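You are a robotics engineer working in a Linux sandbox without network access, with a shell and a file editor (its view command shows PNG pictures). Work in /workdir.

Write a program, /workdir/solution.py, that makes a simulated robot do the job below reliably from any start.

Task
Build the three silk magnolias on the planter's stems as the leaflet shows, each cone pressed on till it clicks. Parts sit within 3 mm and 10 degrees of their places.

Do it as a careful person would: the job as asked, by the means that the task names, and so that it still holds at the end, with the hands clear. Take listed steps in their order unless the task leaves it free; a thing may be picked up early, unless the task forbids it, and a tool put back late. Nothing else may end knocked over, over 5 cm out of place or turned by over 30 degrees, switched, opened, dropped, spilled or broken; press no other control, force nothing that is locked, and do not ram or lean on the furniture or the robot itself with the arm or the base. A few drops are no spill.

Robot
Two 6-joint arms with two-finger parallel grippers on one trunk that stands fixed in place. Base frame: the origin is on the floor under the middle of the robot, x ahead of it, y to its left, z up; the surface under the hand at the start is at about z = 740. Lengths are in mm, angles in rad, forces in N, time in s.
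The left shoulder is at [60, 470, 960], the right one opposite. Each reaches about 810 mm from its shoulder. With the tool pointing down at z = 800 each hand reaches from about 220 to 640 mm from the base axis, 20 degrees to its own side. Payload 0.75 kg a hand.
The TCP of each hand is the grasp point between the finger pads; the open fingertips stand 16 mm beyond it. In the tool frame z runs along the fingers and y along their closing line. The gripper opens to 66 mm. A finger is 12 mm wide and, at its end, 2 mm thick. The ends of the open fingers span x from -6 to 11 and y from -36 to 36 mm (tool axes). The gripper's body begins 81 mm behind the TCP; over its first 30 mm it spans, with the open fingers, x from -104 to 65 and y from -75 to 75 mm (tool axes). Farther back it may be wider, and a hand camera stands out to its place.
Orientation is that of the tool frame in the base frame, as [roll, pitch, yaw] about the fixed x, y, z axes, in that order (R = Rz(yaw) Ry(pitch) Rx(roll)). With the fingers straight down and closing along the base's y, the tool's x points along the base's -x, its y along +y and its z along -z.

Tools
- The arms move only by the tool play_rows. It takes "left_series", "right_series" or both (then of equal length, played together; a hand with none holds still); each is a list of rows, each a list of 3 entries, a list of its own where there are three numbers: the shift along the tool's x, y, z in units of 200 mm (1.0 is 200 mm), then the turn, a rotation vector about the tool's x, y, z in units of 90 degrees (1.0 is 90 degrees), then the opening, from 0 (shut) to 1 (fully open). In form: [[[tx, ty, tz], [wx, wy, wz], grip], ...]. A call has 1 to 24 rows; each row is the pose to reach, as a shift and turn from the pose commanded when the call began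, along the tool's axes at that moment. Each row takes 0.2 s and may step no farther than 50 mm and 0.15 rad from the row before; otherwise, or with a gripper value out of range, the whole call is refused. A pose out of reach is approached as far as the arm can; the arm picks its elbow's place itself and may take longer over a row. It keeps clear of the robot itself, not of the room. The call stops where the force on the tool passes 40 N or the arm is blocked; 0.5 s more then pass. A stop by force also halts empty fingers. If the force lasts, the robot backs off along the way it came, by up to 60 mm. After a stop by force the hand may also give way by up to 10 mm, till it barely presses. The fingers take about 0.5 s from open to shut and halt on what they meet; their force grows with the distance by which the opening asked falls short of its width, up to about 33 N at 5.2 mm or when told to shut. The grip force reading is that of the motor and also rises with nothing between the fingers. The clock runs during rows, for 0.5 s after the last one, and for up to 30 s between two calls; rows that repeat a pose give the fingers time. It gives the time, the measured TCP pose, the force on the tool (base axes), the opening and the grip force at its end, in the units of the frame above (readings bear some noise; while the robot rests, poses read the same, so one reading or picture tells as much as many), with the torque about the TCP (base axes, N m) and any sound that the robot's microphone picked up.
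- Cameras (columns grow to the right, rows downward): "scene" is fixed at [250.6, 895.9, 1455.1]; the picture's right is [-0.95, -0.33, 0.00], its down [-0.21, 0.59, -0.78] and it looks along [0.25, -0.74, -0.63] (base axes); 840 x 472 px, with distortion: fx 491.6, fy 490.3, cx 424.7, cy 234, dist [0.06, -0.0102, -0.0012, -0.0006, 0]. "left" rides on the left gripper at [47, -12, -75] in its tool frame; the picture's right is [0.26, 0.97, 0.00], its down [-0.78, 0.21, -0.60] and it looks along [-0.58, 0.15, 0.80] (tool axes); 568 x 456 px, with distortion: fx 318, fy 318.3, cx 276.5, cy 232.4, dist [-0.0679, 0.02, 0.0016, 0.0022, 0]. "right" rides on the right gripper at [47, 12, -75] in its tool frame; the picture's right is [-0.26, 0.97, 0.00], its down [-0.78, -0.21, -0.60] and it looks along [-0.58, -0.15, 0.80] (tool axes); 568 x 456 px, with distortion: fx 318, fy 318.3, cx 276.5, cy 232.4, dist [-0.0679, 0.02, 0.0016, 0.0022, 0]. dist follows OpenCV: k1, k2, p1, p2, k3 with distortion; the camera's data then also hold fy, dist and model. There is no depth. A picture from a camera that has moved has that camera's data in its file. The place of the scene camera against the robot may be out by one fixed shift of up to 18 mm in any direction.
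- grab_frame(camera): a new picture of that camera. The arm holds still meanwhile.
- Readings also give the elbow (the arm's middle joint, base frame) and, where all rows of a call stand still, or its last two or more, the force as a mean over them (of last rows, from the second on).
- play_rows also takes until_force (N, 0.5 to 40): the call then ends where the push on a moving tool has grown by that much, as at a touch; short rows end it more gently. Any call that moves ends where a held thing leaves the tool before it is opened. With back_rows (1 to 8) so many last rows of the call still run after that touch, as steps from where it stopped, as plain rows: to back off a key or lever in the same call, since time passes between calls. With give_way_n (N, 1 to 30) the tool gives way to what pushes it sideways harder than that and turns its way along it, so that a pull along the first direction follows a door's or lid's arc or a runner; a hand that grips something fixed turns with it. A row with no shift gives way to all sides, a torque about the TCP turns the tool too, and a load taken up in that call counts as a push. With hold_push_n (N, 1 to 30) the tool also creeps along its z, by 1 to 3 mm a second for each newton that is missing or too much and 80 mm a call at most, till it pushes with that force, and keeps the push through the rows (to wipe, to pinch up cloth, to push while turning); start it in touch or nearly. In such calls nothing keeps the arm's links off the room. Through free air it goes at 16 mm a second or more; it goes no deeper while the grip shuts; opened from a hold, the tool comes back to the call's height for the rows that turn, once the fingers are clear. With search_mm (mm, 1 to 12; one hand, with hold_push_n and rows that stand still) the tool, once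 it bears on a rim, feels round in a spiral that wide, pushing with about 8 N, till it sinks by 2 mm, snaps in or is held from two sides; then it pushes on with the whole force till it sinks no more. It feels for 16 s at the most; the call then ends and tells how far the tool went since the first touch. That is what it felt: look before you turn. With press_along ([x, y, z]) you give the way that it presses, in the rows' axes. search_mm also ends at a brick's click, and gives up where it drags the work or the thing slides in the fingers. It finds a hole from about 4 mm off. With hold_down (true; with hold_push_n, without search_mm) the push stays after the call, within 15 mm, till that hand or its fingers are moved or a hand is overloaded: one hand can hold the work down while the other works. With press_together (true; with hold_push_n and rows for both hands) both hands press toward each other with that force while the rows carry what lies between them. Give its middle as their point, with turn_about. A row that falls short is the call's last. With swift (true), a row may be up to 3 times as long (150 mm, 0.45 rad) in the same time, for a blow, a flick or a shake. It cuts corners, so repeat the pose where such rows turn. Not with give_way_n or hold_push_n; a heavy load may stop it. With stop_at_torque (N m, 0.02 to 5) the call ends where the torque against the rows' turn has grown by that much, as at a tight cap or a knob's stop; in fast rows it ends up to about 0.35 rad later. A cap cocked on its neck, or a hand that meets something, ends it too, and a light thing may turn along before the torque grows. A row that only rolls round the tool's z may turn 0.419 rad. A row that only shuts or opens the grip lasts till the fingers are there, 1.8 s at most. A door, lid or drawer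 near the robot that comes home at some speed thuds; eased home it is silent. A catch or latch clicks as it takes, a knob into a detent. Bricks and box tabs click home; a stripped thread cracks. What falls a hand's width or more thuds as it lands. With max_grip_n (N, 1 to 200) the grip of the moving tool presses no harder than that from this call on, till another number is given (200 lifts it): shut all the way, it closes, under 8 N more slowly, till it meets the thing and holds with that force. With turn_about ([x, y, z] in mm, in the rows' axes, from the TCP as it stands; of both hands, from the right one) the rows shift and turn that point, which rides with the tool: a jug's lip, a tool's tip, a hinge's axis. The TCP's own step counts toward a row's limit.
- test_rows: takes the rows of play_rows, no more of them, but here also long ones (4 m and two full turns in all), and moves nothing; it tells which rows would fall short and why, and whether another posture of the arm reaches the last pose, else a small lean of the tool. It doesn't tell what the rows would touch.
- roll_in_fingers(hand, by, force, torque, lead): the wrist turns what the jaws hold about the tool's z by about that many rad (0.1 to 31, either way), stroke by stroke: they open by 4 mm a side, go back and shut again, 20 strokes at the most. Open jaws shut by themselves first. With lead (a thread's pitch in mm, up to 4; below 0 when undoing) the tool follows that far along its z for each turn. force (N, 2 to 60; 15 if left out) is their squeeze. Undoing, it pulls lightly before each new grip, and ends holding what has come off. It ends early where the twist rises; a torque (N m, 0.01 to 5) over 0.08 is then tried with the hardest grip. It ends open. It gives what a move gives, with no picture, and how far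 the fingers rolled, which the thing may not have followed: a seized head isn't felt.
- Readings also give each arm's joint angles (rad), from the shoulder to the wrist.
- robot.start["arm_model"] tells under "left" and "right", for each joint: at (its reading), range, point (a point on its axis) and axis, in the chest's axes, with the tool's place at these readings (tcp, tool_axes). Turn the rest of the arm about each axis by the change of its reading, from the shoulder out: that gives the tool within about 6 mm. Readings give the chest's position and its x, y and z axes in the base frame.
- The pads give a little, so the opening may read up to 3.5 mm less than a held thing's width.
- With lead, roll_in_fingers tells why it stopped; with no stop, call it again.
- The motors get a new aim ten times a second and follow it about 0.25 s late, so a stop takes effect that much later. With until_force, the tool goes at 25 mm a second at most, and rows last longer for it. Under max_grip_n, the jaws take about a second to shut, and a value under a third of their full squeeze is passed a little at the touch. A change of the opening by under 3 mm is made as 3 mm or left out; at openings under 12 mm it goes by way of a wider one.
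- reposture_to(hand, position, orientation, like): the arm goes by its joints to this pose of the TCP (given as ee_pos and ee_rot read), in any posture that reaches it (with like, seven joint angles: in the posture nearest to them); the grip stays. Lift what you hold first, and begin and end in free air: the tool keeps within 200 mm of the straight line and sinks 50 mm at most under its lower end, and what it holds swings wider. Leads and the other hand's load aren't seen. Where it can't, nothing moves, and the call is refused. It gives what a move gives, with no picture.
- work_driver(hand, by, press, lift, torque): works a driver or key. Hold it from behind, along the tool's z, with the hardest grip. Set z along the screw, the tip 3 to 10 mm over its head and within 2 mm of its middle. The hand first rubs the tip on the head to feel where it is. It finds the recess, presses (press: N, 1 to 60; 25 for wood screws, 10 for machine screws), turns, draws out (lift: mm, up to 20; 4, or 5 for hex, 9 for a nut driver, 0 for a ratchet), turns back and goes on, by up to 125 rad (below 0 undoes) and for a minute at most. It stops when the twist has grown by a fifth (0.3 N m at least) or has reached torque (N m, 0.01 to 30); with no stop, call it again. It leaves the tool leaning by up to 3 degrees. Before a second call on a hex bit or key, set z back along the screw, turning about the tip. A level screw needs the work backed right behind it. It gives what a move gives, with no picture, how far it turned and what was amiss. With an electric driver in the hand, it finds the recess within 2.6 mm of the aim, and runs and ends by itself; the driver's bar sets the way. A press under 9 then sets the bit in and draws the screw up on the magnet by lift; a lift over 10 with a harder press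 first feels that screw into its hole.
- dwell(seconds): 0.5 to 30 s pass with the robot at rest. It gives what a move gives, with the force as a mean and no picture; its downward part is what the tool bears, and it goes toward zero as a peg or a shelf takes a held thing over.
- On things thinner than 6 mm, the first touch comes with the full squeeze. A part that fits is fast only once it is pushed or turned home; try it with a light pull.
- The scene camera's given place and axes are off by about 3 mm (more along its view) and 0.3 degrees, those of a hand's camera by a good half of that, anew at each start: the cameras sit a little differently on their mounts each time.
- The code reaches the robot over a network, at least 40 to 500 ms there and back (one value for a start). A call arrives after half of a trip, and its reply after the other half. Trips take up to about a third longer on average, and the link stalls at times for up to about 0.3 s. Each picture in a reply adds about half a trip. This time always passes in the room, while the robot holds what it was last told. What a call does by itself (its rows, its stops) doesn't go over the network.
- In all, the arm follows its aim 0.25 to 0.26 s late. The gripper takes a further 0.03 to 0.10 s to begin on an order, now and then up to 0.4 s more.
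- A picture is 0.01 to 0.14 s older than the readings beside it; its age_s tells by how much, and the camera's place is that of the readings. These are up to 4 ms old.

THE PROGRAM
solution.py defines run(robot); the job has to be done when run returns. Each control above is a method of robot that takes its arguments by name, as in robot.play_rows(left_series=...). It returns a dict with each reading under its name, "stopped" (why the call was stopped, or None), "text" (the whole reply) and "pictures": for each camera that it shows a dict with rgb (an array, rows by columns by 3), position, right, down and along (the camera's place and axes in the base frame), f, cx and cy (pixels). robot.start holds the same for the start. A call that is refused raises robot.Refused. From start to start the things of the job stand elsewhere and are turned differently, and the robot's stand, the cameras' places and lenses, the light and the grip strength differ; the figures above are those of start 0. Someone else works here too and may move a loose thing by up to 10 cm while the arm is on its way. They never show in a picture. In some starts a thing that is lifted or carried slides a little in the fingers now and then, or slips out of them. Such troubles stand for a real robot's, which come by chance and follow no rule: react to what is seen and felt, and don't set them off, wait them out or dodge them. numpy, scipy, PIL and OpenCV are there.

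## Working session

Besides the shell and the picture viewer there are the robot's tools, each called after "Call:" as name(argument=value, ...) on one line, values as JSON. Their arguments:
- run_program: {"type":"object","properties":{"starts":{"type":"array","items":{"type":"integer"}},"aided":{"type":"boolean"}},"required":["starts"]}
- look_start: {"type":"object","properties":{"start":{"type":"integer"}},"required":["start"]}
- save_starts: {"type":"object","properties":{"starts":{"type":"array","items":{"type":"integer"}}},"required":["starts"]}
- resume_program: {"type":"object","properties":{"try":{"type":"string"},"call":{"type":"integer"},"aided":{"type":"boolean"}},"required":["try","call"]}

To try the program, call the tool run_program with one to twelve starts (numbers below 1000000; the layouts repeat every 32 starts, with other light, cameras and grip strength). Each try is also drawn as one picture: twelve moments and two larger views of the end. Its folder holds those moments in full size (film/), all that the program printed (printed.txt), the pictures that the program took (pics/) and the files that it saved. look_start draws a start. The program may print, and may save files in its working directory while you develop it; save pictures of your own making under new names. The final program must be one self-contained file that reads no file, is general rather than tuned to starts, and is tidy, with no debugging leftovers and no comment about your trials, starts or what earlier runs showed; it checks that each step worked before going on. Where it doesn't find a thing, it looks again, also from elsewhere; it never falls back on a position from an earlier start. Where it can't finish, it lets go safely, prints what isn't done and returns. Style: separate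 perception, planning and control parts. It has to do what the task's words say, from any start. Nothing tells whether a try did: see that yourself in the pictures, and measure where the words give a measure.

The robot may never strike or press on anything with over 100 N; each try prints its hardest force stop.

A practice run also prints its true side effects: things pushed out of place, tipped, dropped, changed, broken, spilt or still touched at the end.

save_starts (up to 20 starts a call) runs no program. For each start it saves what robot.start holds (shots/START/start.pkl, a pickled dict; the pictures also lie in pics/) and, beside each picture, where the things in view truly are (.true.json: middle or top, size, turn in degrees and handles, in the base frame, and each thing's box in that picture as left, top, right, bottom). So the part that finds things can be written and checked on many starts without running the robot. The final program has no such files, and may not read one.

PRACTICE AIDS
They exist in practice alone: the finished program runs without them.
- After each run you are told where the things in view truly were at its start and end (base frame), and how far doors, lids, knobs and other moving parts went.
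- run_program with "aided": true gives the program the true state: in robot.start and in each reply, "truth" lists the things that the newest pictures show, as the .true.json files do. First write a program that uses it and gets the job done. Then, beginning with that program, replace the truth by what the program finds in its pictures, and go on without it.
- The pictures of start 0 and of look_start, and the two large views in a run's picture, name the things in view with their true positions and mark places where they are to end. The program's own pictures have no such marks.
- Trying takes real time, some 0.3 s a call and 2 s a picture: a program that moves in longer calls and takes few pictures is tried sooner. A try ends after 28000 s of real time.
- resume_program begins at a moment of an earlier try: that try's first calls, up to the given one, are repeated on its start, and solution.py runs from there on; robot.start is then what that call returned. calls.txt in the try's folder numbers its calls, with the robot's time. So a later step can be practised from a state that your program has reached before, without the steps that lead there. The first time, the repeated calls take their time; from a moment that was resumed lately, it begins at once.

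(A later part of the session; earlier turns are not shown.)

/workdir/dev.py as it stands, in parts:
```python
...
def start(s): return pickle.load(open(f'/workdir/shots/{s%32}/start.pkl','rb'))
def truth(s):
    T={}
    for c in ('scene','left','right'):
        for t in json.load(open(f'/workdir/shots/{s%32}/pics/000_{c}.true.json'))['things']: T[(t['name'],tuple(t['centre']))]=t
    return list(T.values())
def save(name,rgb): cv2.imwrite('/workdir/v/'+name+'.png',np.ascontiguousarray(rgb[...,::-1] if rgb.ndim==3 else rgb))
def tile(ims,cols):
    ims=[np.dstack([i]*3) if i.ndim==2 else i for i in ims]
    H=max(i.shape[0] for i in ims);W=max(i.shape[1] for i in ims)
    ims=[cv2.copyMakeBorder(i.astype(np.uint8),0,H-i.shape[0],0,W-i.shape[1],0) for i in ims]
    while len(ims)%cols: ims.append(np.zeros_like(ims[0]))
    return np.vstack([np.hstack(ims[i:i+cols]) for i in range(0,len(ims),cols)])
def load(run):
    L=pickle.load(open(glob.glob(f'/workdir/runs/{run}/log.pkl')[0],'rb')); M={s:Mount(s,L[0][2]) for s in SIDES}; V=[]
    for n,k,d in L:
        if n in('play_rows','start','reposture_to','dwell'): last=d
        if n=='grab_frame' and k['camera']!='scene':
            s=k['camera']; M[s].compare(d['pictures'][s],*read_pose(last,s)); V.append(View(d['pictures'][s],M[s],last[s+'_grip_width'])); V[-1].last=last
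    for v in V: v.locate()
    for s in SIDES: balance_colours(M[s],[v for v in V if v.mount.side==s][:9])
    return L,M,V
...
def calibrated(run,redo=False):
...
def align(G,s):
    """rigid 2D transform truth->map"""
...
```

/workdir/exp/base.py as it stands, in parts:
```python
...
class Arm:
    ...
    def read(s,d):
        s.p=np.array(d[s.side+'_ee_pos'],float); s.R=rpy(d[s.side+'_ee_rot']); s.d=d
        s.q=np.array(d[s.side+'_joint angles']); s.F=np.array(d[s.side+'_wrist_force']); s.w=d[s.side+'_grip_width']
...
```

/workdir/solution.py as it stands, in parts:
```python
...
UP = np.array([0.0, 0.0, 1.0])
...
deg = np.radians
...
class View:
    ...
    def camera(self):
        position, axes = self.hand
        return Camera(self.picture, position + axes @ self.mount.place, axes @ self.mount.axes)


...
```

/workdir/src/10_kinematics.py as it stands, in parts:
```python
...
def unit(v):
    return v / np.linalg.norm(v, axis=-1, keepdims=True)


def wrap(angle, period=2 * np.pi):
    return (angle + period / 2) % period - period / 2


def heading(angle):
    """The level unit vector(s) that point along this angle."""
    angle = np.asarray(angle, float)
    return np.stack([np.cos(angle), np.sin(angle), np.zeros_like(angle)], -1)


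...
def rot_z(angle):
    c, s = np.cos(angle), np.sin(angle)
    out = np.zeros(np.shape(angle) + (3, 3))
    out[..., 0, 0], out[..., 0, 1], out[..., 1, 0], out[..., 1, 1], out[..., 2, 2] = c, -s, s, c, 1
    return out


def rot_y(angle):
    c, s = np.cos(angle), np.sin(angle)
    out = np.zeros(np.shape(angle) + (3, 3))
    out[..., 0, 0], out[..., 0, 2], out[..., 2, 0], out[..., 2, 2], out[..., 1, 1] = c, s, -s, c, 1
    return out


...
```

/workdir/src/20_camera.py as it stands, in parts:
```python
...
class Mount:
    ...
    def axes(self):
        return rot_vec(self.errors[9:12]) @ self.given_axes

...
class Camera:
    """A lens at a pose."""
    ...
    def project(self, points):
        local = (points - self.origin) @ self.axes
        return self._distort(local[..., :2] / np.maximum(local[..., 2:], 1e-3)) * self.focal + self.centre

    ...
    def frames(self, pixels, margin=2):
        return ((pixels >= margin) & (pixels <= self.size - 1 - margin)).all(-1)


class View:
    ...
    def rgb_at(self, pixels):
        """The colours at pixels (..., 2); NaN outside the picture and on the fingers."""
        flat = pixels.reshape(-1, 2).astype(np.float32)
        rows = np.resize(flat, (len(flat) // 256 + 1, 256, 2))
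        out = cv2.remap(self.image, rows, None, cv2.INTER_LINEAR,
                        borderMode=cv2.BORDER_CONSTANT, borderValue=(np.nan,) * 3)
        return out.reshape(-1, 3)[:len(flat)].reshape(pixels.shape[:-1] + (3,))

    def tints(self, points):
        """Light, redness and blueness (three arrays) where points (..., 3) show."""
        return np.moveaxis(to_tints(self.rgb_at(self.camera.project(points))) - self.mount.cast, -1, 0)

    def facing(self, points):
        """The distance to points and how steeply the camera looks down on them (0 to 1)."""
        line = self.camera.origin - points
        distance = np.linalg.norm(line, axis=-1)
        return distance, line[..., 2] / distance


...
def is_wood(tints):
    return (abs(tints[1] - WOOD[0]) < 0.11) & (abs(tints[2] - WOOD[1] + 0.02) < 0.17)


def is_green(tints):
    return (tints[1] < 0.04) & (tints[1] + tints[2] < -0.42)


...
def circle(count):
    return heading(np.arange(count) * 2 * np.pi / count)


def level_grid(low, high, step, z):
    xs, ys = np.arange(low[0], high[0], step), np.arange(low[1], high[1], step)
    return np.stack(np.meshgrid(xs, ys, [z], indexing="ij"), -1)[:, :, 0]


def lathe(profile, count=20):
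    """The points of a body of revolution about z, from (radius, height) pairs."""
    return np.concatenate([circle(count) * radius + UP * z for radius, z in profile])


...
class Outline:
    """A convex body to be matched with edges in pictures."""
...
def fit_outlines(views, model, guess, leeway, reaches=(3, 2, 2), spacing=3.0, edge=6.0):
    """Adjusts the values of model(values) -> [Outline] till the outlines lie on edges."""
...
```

View /workdir/v/a.png

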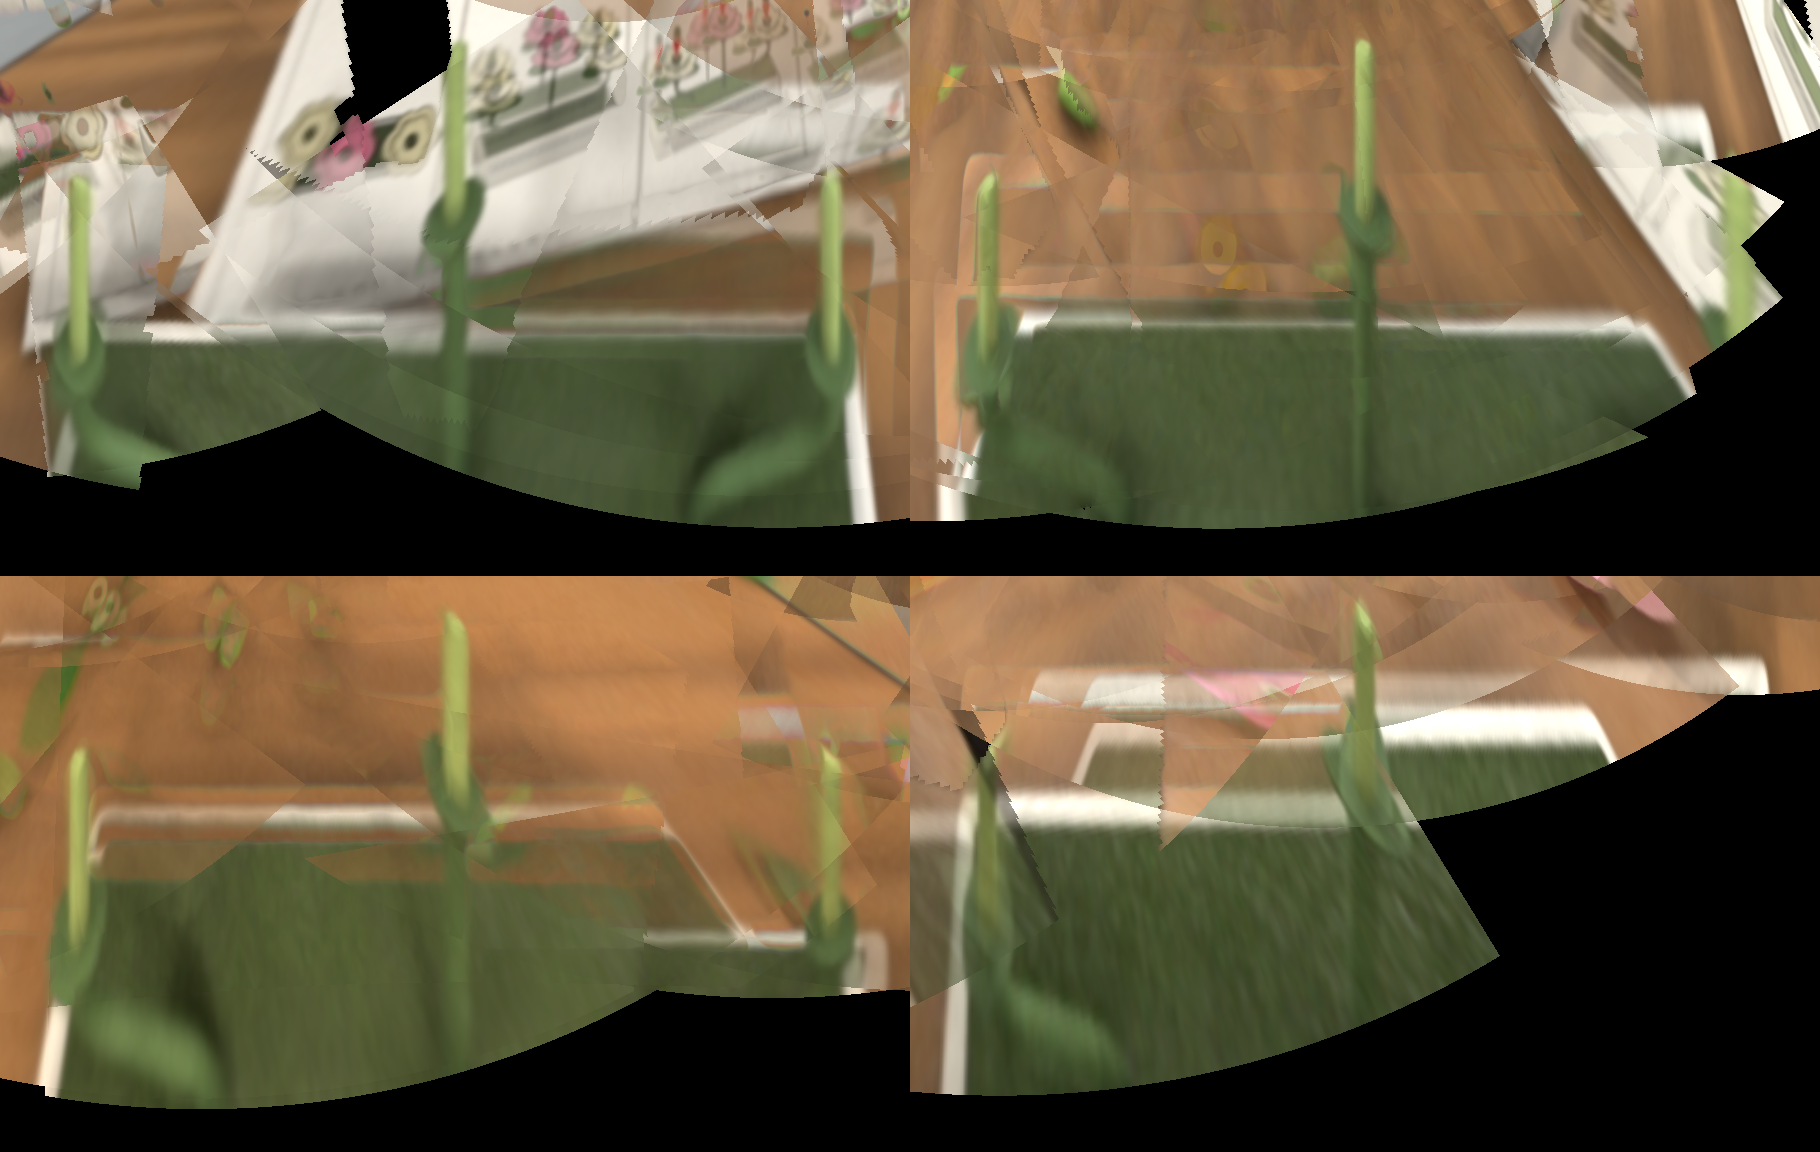

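```bash
cd /workdir && cat > t.py <<'E'
exec(open('dev.py').read())
DATA={s:calibrated(f'012_start{s}') for s in (0,5,13,19)}
def slab(v):  # x,y,yaw
    u=heading(v[2]); w=np.cross(UP,u); c=np.r_[v[:2],796.2]
    return [Outline(np.array([c+a*u*131.9+b*w*34.35 for a in (-1,1) for b in (-1,1)]),(-.5,0,-.5))]
C=(-.4,1,-.6)
def stems(v,con=C):
    u=heading(v[2]); out=[]
    for k in (-1,0,1):
        c=np.r_[v[:2],0]+k*u*v[3]; tip=v[4] if k else v[5]; foot=v[6] if k else v[7]
        out.append(Outline(c+lathe([(v[8],foot),(v[8],tip-v[9]),(v[10],tip)]),con))
    return out
ims=[]
for s,(L,M,V,G) in DATA.items():
    f,ang,sd=align(G,s); T=[t for t in truth(s) if t['name']=='stem planter'][0]
    c=f(T['centre'][:2]); yaw=deg(T['yaw'])+ang
    W=[v for v in V if v.facing(np.r_[c,800])[1]>0.7]
    p=fit_outlines(W,slab,[*c,yaw],[3,3,.03],reaches=(6,4,3,2,2)).values
    W=[v for v in V if v.facing(np.r_[c,900])[0]<300]
    for con in (C,None):
        fit=fit_outlines(W,lambda v:stems(v,con),[*p,124,909,954,853,898,2.9,3,1.5],[1,1,.01,2,3,3,3,3,.5,2,1],reaches=(4,3,2,2,2))
        print(s,(fit.values-np.r_[p,[0]*8])*np.r_[1,1,1e3,[1]*8],fit.share,fit.tried)
    if s in (5,13):
      for v in W:
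        for o in stems(fit.values):
            px=v.camera.project(o.cloud); m=px.mean(0)
            if v.camera.frames(m,50) and v.facing(o.cloud.mean(0))[0]<220:
                x0,y0=(m-50).astype(int); im=cv2.resize(v.picture['rgb'][y0:y0+100,x0:x0+100],None,fx=3,fy=3,interpolation=cv2.INTER_CUBIC)
                h=cv2.convexHull((((px-[x0,y0])+.5)*3-.5).astype(np.float32)); cv2.polylines(im,[(h*16).astype(np.int32)],True,(255,0,0),1,cv2.LINE_AA,4); ims.append(im)
save('a',tile(ims[:18],6))
E
python3 t.py 2>&1 | grep -v Warn
```

```text
0 [ -0.45   0.1    0.32 124.   909.92 954.79 853.21 898.13   2.98   2.3    1.66] 0.28974358974358977 780
0 [ -0.42   0.05  -0.26 123.84 910.06 955.63 856.42 900.92   3.01   2.1    1.74] 0.7393617021276596 752
5 [ -0.34  -0.01  -0.31 124.06 909.5  954.88 854.89 898.65   2.93   2.63   1.91] 0.3379040156709109 1021
5 [ -0.25  -0.05  -0.26 124.07 909.47 954.69 855.61 900.46   3.01   2.55   2.01] 0.7428571428571429 1015
13 [ -0.47  -0.04   0.54 124.13 910.12 955.21 854.05 898.32   2.91   2.86   1.89] 0.26761904761904765 1050
13 [ -0.38  -0.1    0.69 124.1  910.01 955.12 856.51 900.79   3.01   2.62   1.85] 0.6852941176470588 1020
19 [ -0.5    0.09   0.31 124.01 910.06 954.83 854.19 898.55   3.03   2.65   2.25] 0.3419257012888552 1319
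19 [ -0.45   0.09   0.57 124.03 910.23 955.3  855.98 900.81   3.03   2.84   2.06] 0.7511591962905718 1294
```

View /workdir/v/a.png

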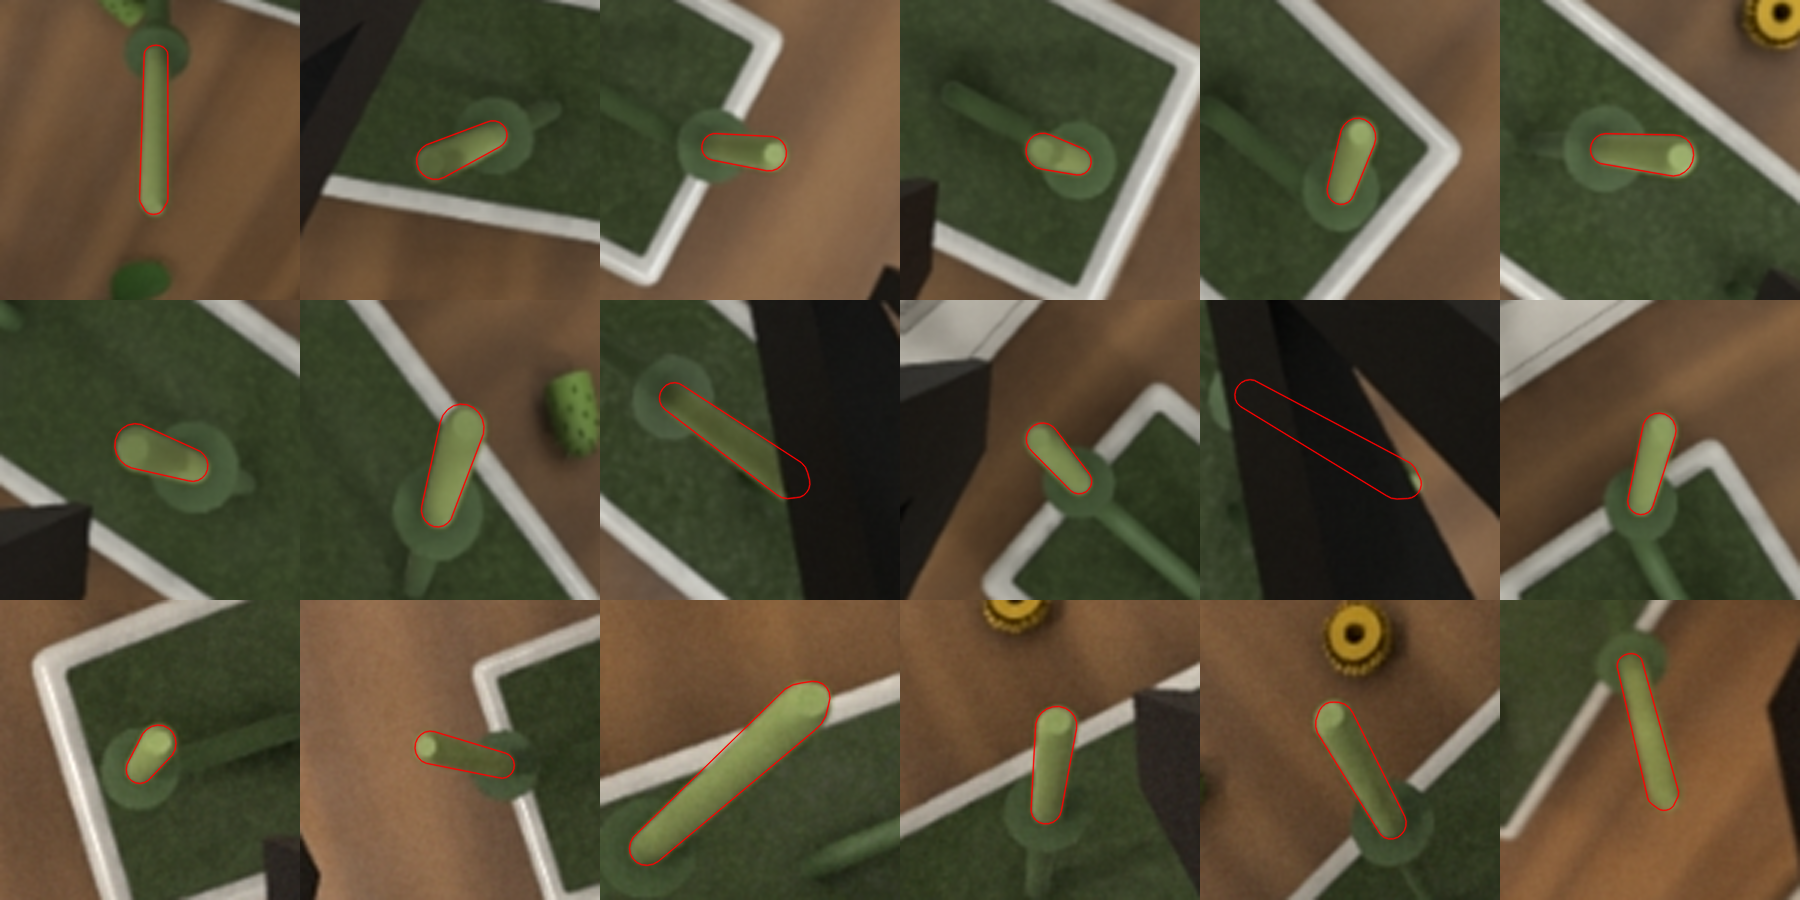

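```bash
cd /workdir; cat > t.py <<'E'
exec(open('dev.py').read())
ims=[]
for s in (5,13):
    L,M,V,G=calibrated(f'012_start{s}'); f,ang,sd=align(G,s)
    for kind in (LEAF,WIDE,NARROW):
        g=max([g for g in G if g[0].kind is kind],key=len); c=np.mean([h.place for h in g],0)
        T=min(truth(s),key=lambda t:np.linalg.norm(f(t['centre'][:2])-c[:2])); R=rot_z(deg(T['yaw'])+ang)
        a=np.arange(-64,64,.5); X=np.stack(np.meshgrid(a,a,np.arange(0,40,.5),indexing='ij'),-1)
        P=X@R.T+[c[0],c[1],740]; wood=np.zeros(X.shape[:3]); n=wood.copy()
        for v in V:
            if v.facing(c)[0]>450 or not v.camera.frames(v.camera.project(c),0): continue
            t=v.tints(P); wood+=is_wood(t); n+=np.isfinite(t[0])
        solid=(wood<1.5)&(n>3)
        top=(solid*np.arange(80)).max(2)*3; 
        im=np.zeros((256,256+256),np.uint8); im[:,:256]=top.T
        for k,th in enumerate((0,30,90)):
            r=np.arange(-64,64,.5); ix=np.clip(((r*np.cos(deg(th))+64)*2).astype(int),0,255); iy=np.clip(((r*np.sin(deg(th))+64)*2).astype(int),0,255)
            im[k*85:k*85+80,256:]=solid[ix,iy].T[::-1]*200+30
        v=max([h.view for h in g],key=lambda v:v.facing(c)[1]); o=np.nan_to_num(v.rgb_at(v.camera.project(P[:,:,int(kind.height*1.2)]))).transpose(1,0,2)
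        ims.append(np.hstack([np.dstack([im]*3),o]))
save('a',tile(ims,2))
E
python3 t.py
```

```text
(no output)
```

View /workdir/v/a.png

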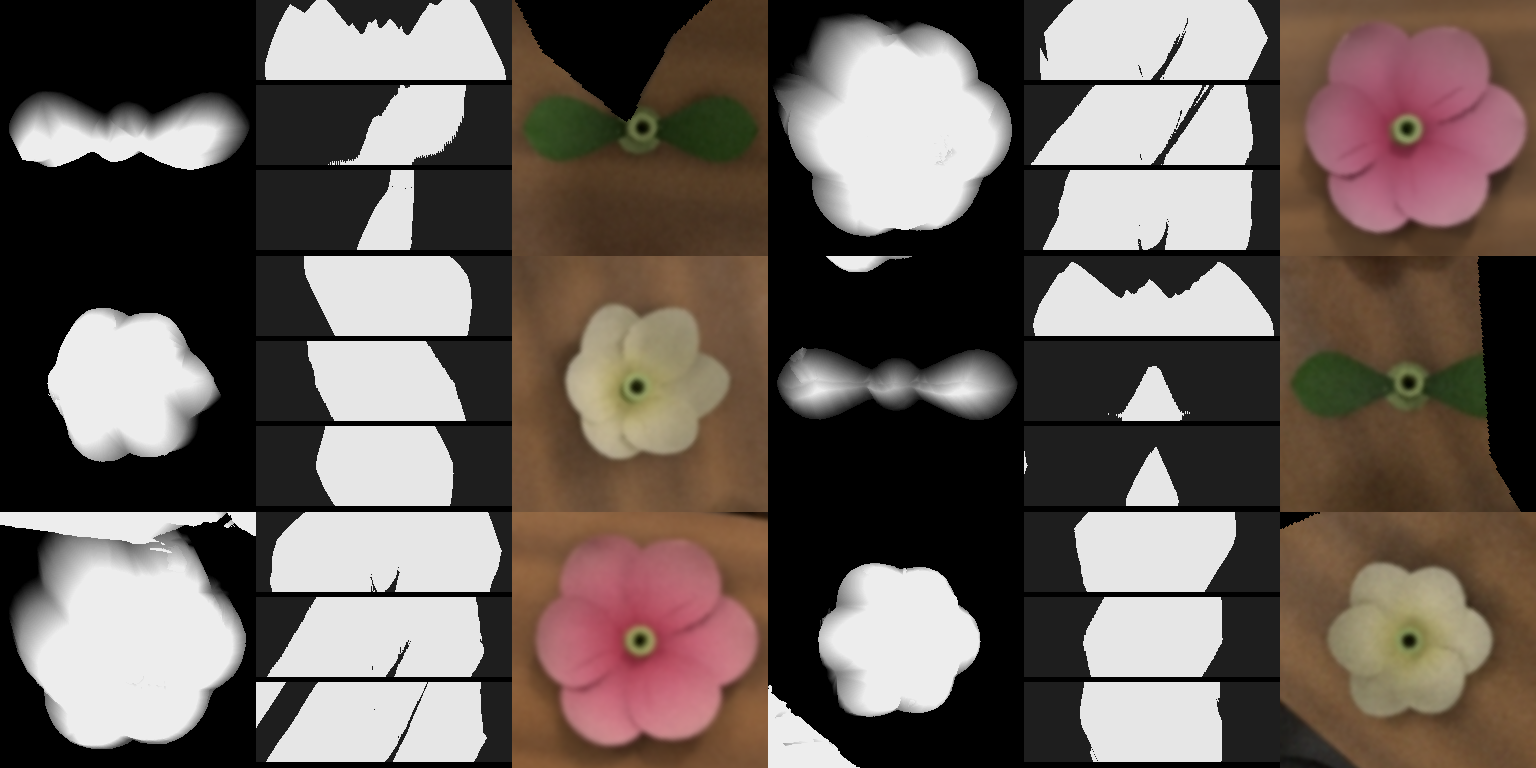

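```bash
cd /workdir && cat > t.py <<'E'
exec(open('dev.py').read())
DATA={s:calibrated(f'012_start{s}') for s in (0,5,13,19)}
def fit_turn(view,kind,pink,centre,axes,band):
    (r0,z0),(r1,z1)=band
    ang=np.arange(120)*2*np.pi/120; k=np.linspace(0,1,14)[:,None,None]
    P=centre+(heading(ang)*(r0+(r1-r0)*k)+UP*(z0+(z1-z0)*k-kind.top))@axes.T
    t=view.tints(P); seen=np.isfinite(t[0]).all(0)
    test=is_green if kind is LEAF else is_pink if pink else is_cream
    cover=test(t).mean(0); n=round(2*np.pi/kind.period)
    if seen.mean()<0.45: return None
    if kind is LEAF:
        z=(cover*seen*np.exp(2j*ang)).sum(); return np.angle(z)/2,abs(z)/120,seen.mean()
    A=np.stack([np.ones(120),np.cos(ang),np.sin(ang),np.cos(6*ang),np.sin(6*ang)],1)[seen]
    c=np.linalg.solve(A.T@A+np.diag([0,1,1,0,0]),A.T@cover[seen])
    return np.arctan2(c[4],c[3])/6,np.hypot(c[3],c[4]),seen.mean()
for kind,bands in ((LEAF,[((25,5),(58,5)),((35,8),(58,8))]),(WIDE,[((42,15),(58,23)),((44,20),(58,20)),((40,12),(60,26))]),(NARROW,[((30,18),(43,32)),((30,25),(44,25)),((28,14),(44,34)),((30,28),(44,30))])):
  for band in bands:
    R=[]
    for s,(L,M,V,G) in DATA.items():
        f,ang,sd=align(G,s)
        for g in G:
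            if g[0].kind is not kind or len(g)<2: continue
            c=np.mean([h.place for h in g],0); T=min(truth(s),key=lambda t:np.linalg.norm(f(t['centre'][:2])-c[:2]))
            for h in g:
                r=fit_turn(h.view,kind,h.pink,c,np.eye(3),band)
                if r: R.append((np.degrees(wrap(r[0]-deg(T['yaw'])-ang,kind.period)),r[1],r[2],h.view.facing(c)[1],h.pink))
    R=np.array(R); st=R[:,3]>0.9; full=R[:,2]>0.9
    print(kind.name,band,len(R),'all %.1f±%.1f'%(R[:,0].mean(),R[:,0].std()),'steep %.1f±%.1f'%(R[st,0].mean(),R[st,0].std()),'steep full %.1f±%.1f max %.1f'%(R[st&full,0].mean(),R[st&full,0].std(),abs(R[st&full,0]).max()),'amp',np.percentile(R[st,1],[5,50]))
E
python3 t.py
```

```text
leaf pair ((25, 5), (58, 5)) 117 all 0.5±1.7 steep 0.5±1.7 steep full 0.7±1.6 max 7.7 amp [0.1 0.2]
leaf pair ((35, 8), (58, 8)) 117 all 0.6±2.1 steep 1.0±2.5 steep full 0.9±2.1 max 10.4 amp [0.09 0.18]
wide petal ring ((42, 15), (58, 23)) 89 all 0.1±1.1 steep 0.3±0.3 steep full 0.2±0.3 max 0.5 amp [0.19 0.2 ]
wide petal ring ((44, 20), (58, 20)) 90 all 0.2±0.9 steep 0.3±0.4 steep full 0.2±0.3 max 0.6 amp [0.22 0.24]
wide petal ring ((40, 12), (60, 26)) 88 all 0.0±1.3 steep 0.2±0.4 steep full 0.2±0.3 max 0.5 amp [0.14 0.15]
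narrow petal ring ((30, 18), (43, 32)) 117 all 0.4±2.1 steep 0.1±0.7 steep full 0.3±0.3 max 0.9 amp [0.17 0.19]
narrow petal ring ((30, 25), (44, 25)) 117 all 0.4±0.7 steep 0.3±0.4 steep full 0.4±0.3 max 1.0 amp [0.17 0.2 ]
narrow petal ring ((28, 14), (44, 34)) 117 all 0.4±2.5 steep 0.1±0.7 steep full 0.3±0.4 max 1.2 amp [0.13 0.15]
narrow petal ring ((30, 28), (44, 30)) 117 all 0.4±1.4 steep 0.3±0.7 steep full 0.4±0.3 max 0.9 amp [0.17 0.19]
```

```bash
cd /workdir && cat > t.py <<'E'
exec(open('dev.py').read())
DATA={s:calibrated(f'012_start{s}') for s in (0,5,13,19)}
Z=np.array([0,4,9,14,19,22,24.])
def cone(v,prof=None):
    prof=v[3:10] if prof is None else prof
    R=rot_z(v[2])@rot_y(deg(92)); return [Outline(np.r_[v[:2],748]+lathe(zip(prof,(Z-12)*(v[10] if len(v)>10 else 1)),14)@R.T,(-.75,1,0))]
ims=[]; P0=[7,7.7,8,7.3,5.5,3.3,.8]
for s,(L,M,V,G) in DATA.items():
    f,ang,sd=align(G,s)
    for T in truth(s):
        if 'cone' not in T['name']: continue
        c=np.r_[f(T['centre'][:2]),748]; W=[v for v in V if v.camera.frames(v.camera.project(c),15) and v.facing(c)[0]<380 and is_green(v.tints(c))]
        if not W: continue
        r=[fit_outlines(W,lambda v:cone(v,P0),[*c[:2],a],[3,3,.5],reaches=(4,3,2,2),spacing=2,edge=4) for a in np.arange(6)*np.pi/3]
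        b=max(r,key=lambda x:x.found); F=fit_outlines(W,cone,[*b.values,*P0,1],[1,1,.1]+[1]*7+[.1],reaches=(2,2,2),spacing=2,edge=4)
        print(s,len(W),T['yaw'],'%.0f'%np.degrees(wrap(b.values[2]-ang)),b.values[:2]-c[:2],[x.found for x in r],b.tried,F.values[3:])
        v=min(W,key=lambda v:v.facing(c)[0]); px=v.camera.project(cone(F.values)[0].cloud); x0,y0=np.clip(px.mean(0)-25,0,None).astype(int)
        im=cv2.resize(v.picture['rgb'][y0:y0+50,x0:x0+50],None,fx=5,fy=5,interpolation=cv2.INTER_CUBIC)
        h=cv2.convexHull((((px-[x0,y0])+.5)*5-.5).astype(np.float32)); cv2.polylines(im,[(h*16).astype(np.int32)],True,(255,0,0),1,cv2.LINE_AA,4); ims.append(im)
save('a',tile(ims,6))
E
sed -i 's/\[x.found for x in r\]/[int(x.found) for x in r]/' t.py; python3 t.py
```

```text
0 1 179.0 178 [-1.29 -0.23] [13, 13, 8, 24, 9, 4] 30 [7.28 7.79 7.83 7.39 5.5  3.29 0.8  0.99]
0 2 -50.0 -50 [ 0.68 -1.03] [10, 6, 32, 32, 12, 54] 66 [7.02 7.56 7.84 7.42 5.76 3.52 0.62 1.01]
5 9 156.0 158 [-0.27 -1.03] [108, 17, 216, 228, 27, 155] 307 [7.36 7.77 7.78 7.38 5.82 3.68 0.7  1.01]
5 5 107.0 108 [-0.1  -0.84] [27, 64, 133, 25, 77, 66] 161 [7.   7.43 7.63 7.32 5.69 3.68 0.72 1.  ]
5 10 -39.0 -41 [-0.51 -0.58] [158, 45, 151, 140, 32, 258] 325 [7.43 7.74 7.73 7.67 5.99 3.69 0.62 1.  ]
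13 4 -101.0 -103 [-0.13  0.28] [19, 55, 65, 11, 103, 38] 147 [7.23 7.88 7.85 7.61 5.97 3.6  0.63 1.02]
13 3 142.0 139 [0.01 0.12] [53, 14, 78, 54, 13, 50] 112 [7.36 7.79 8.05 7.55 5.88 3.87 0.76 1.03]
13 11 -66.0 -66 [-0.61  0.2 ] [79, 151, 162, 77, 97, 254] 347 [7.14 7.8  7.77 7.61 5.91 3.77 0.6  1.  ]
19 3 137.0 135 [ 0.87 -0.31] [35, 22, 98, 49, 14, 50] 119 [7.35 7.75 7.77 7.91 5.81 3.8  0.6  1.02]
19 2 -61.0 -59 [ 0.32 -0.23] [14, 15, 27, 21, 18, 47] 61 [7.14 7.7  7.73 7.35 5.52 3.45 0.73 1.01]
19 2 -140.0 -139 [0.51 0.22] [33, 35, 6, 34, 58, 15] 67 [7.16 7.66 8.01 7.46 5.76 3.41 0.73 1.01]
```

View /workdir/v/a.png

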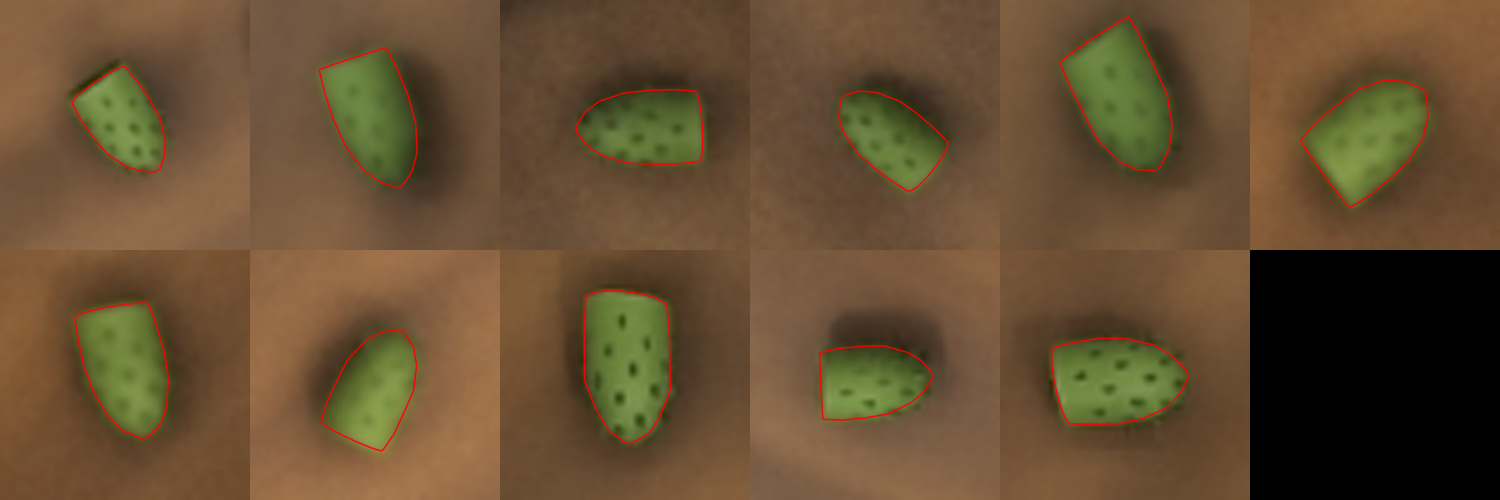

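```bash
cd /workdir; cat > t.py <<'E'
exec(open('dev.py').read())
ims=[]
for s in range(32):
    d=start(s); p=d['pictures']['scene']; cam=Camera(p)
    g=level_grid((200,-500),(950,650),3.6,740)[::-1,::-1]; px=cam.project(g).astype(np.float32)
    im=cv2.remap(p['rgb'],px,None,cv2.INTER_LINEAR); im=np.clip(im*1.3,0,255).astype(np.uint8)
    f=lambda x,y:(int((650-y)/3.6),int((950-x)/3.6))
    for t in truth(s):
        if t['name']=='stem planter':
            u=heading(deg(t['yaw'])); w=np.cross(UP,u); c=np.array(t['centre'])
            cv2.polylines(im,[np.array([f(*(c+a*140*u+b*42*w)[:2]) for a,b in((1,1),(1,-1),(-1,-1),(-1,1))])],True,(0,255,255))
        else: cv2.circle(im,f(*t['centre'][:2]),2,{'l':(0,255,0),'w':(255,0,0),'n':(255,0,255),'s':(255,255,0),'f':(0,0,255)}[t['name'][0]],-1)
    cv2.line(im,f(700,650),f(700,-500),(255,255,255)); cv2.putText(im,str(s),(3,200),0,.6,(255,255,0),2); ims.append(im)
save('a',tile(ims,6))
E
python3 t.py
```

```text
(no output)
```

View /workdir/v/a.png

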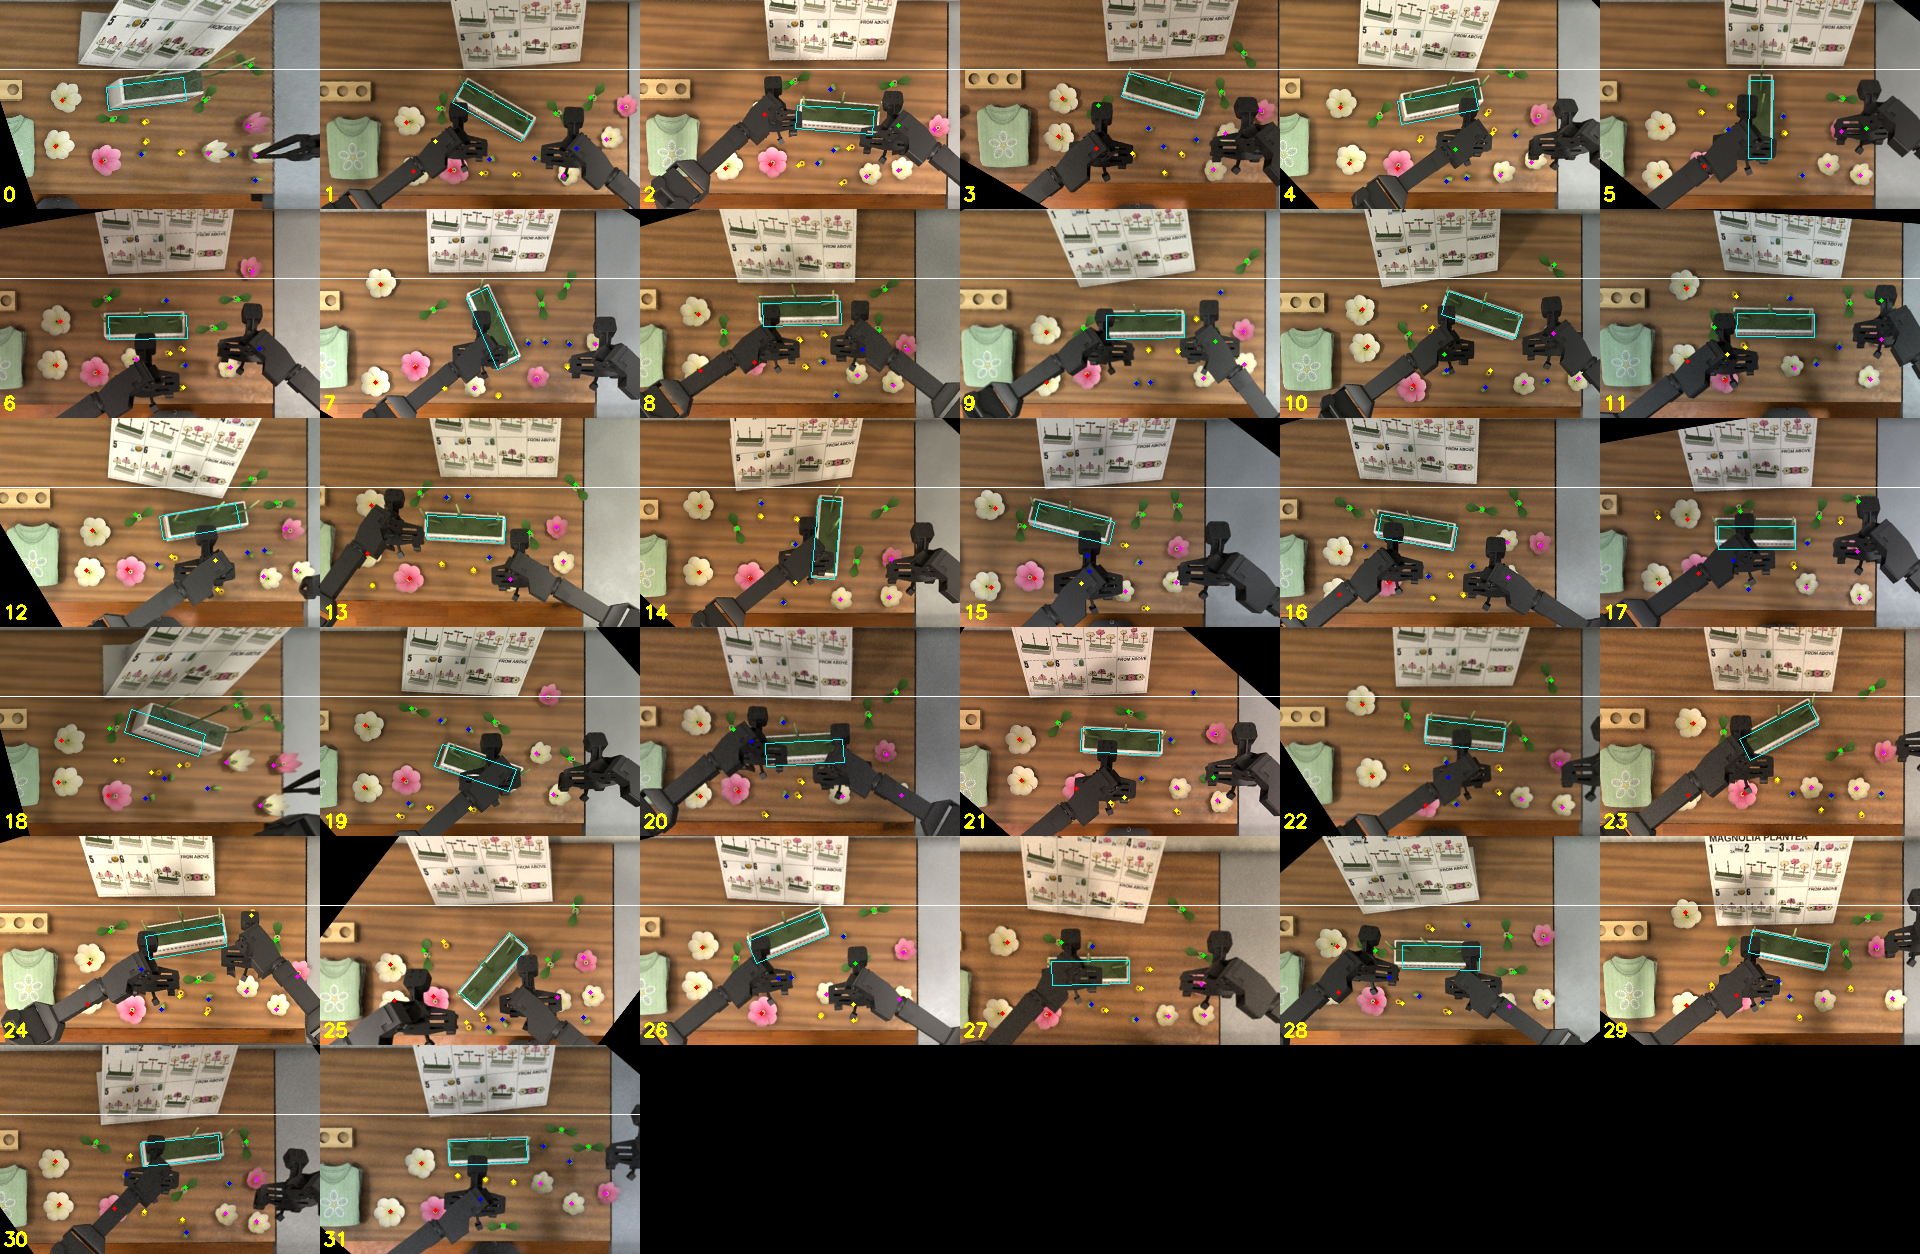

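```bash
cd /workdir && cat > t.py <<'E'
exec(open('dev.py').read())
DATA={s:calibrated(f'012_start{s}') for s in (0,5,13,19)}
def slab(v):  # x,y,yaw
    u=heading(v[2]); w=np.cross(UP,u); c=np.r_[v[:2],796.2]
    return [Outline(np.array([c+a*u*131.9+b*w*34.35 for a in (-1,1) for b in (-1,1)]),(-.5,0,-.5))]
def pin(c,k,con=None,bare=54):
    tip=910 if k else 955
    return Outline(np.r_[c[:2],0]+lathe([(3,tip-bare),(3,tip-2.6),(1.9,tip)]),con)
def stems(v): return [pin(np.r_[v[:2],0]+k*124*heading(v[2]),k) for k in (-1,0,1)]
R=[]
for s,(L,M,V,G) in DATA.items():
    f,ang,sd=align(G,s); T=[t for t in truth(s) if t['name']=='stem planter'][0]
    c=f(T['centre'][:2]); yaw=deg(T['yaw'])+ang
    p=fit_outlines([v for v in V if v.facing(np.r_[c,800])[1]>0.7],slab,[*c,yaw],[3,3,.03],reaches=(6,4,3,2,2)).values
    p=fit_outlines([v for v in V if v.facing(np.r_[c,900])[0]<300],stems,p,[1,1,.01]).values
    for v in V:
        for k in (-1,0,1):
            c=np.r_[p[:2],910 if k else 955]+k*124*heading(p[2]); d,st=v.facing(c)
            if d>260 or not np.isfinite(v.tints(c+circle(8)*5)[0]).all(): continue
            F=fit_outlines([v],lambda x:[pin(x,k)],c[:2]+[.7,-.7],[3,3],reaches=(4,3,2),spacing=2); e=F.values-c[:2]; u=unit((c-v.camera.origin)[:2])
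            R.append((d,np.degrees(np.arccos(st)),e@u,e@[-u[1],u[0]],F.share))
R=np.array(R)
for a,b in ((0,15),(15,30),(30,45),(45,70)):
    m=(R[:,1]>=a)&(R[:,1]<b); print(a,b,m.sum(),'dist',R[m,0].mean(),'radial %.2f±%.2f max %.2f'%(R[m,2].mean(),R[m,2].std(),abs(R[m,2]).max()),'lateral %.2f±%.2f max %.2f'%(R[m,3].mean(),R[m,3].std(),abs(R[m,3]).max()),R[m,4].min())
E
python3 t.py
```

```text
0 15 26 dist 174.9178021542927 radial -0.01±0.24 max 0.68 lateral 0.04±0.20 max 0.51 0.6666666666666666
15 30 45 dist 182.64373863634808 radial 0.05±0.48 max 2.73 lateral -0.06±0.25 max 0.61 0.3409090909090909
30 45 20 dist 221.34956602651414 radial 0.08±0.82 max 2.83 lateral 0.04±0.25 max 0.52 0.5166666666666667
45 70 1 dist 201.69194820981272 radial 0.13±0.00 max 0.13 lateral 0.19±0.00 max 0.19 0.5901639344262295
```

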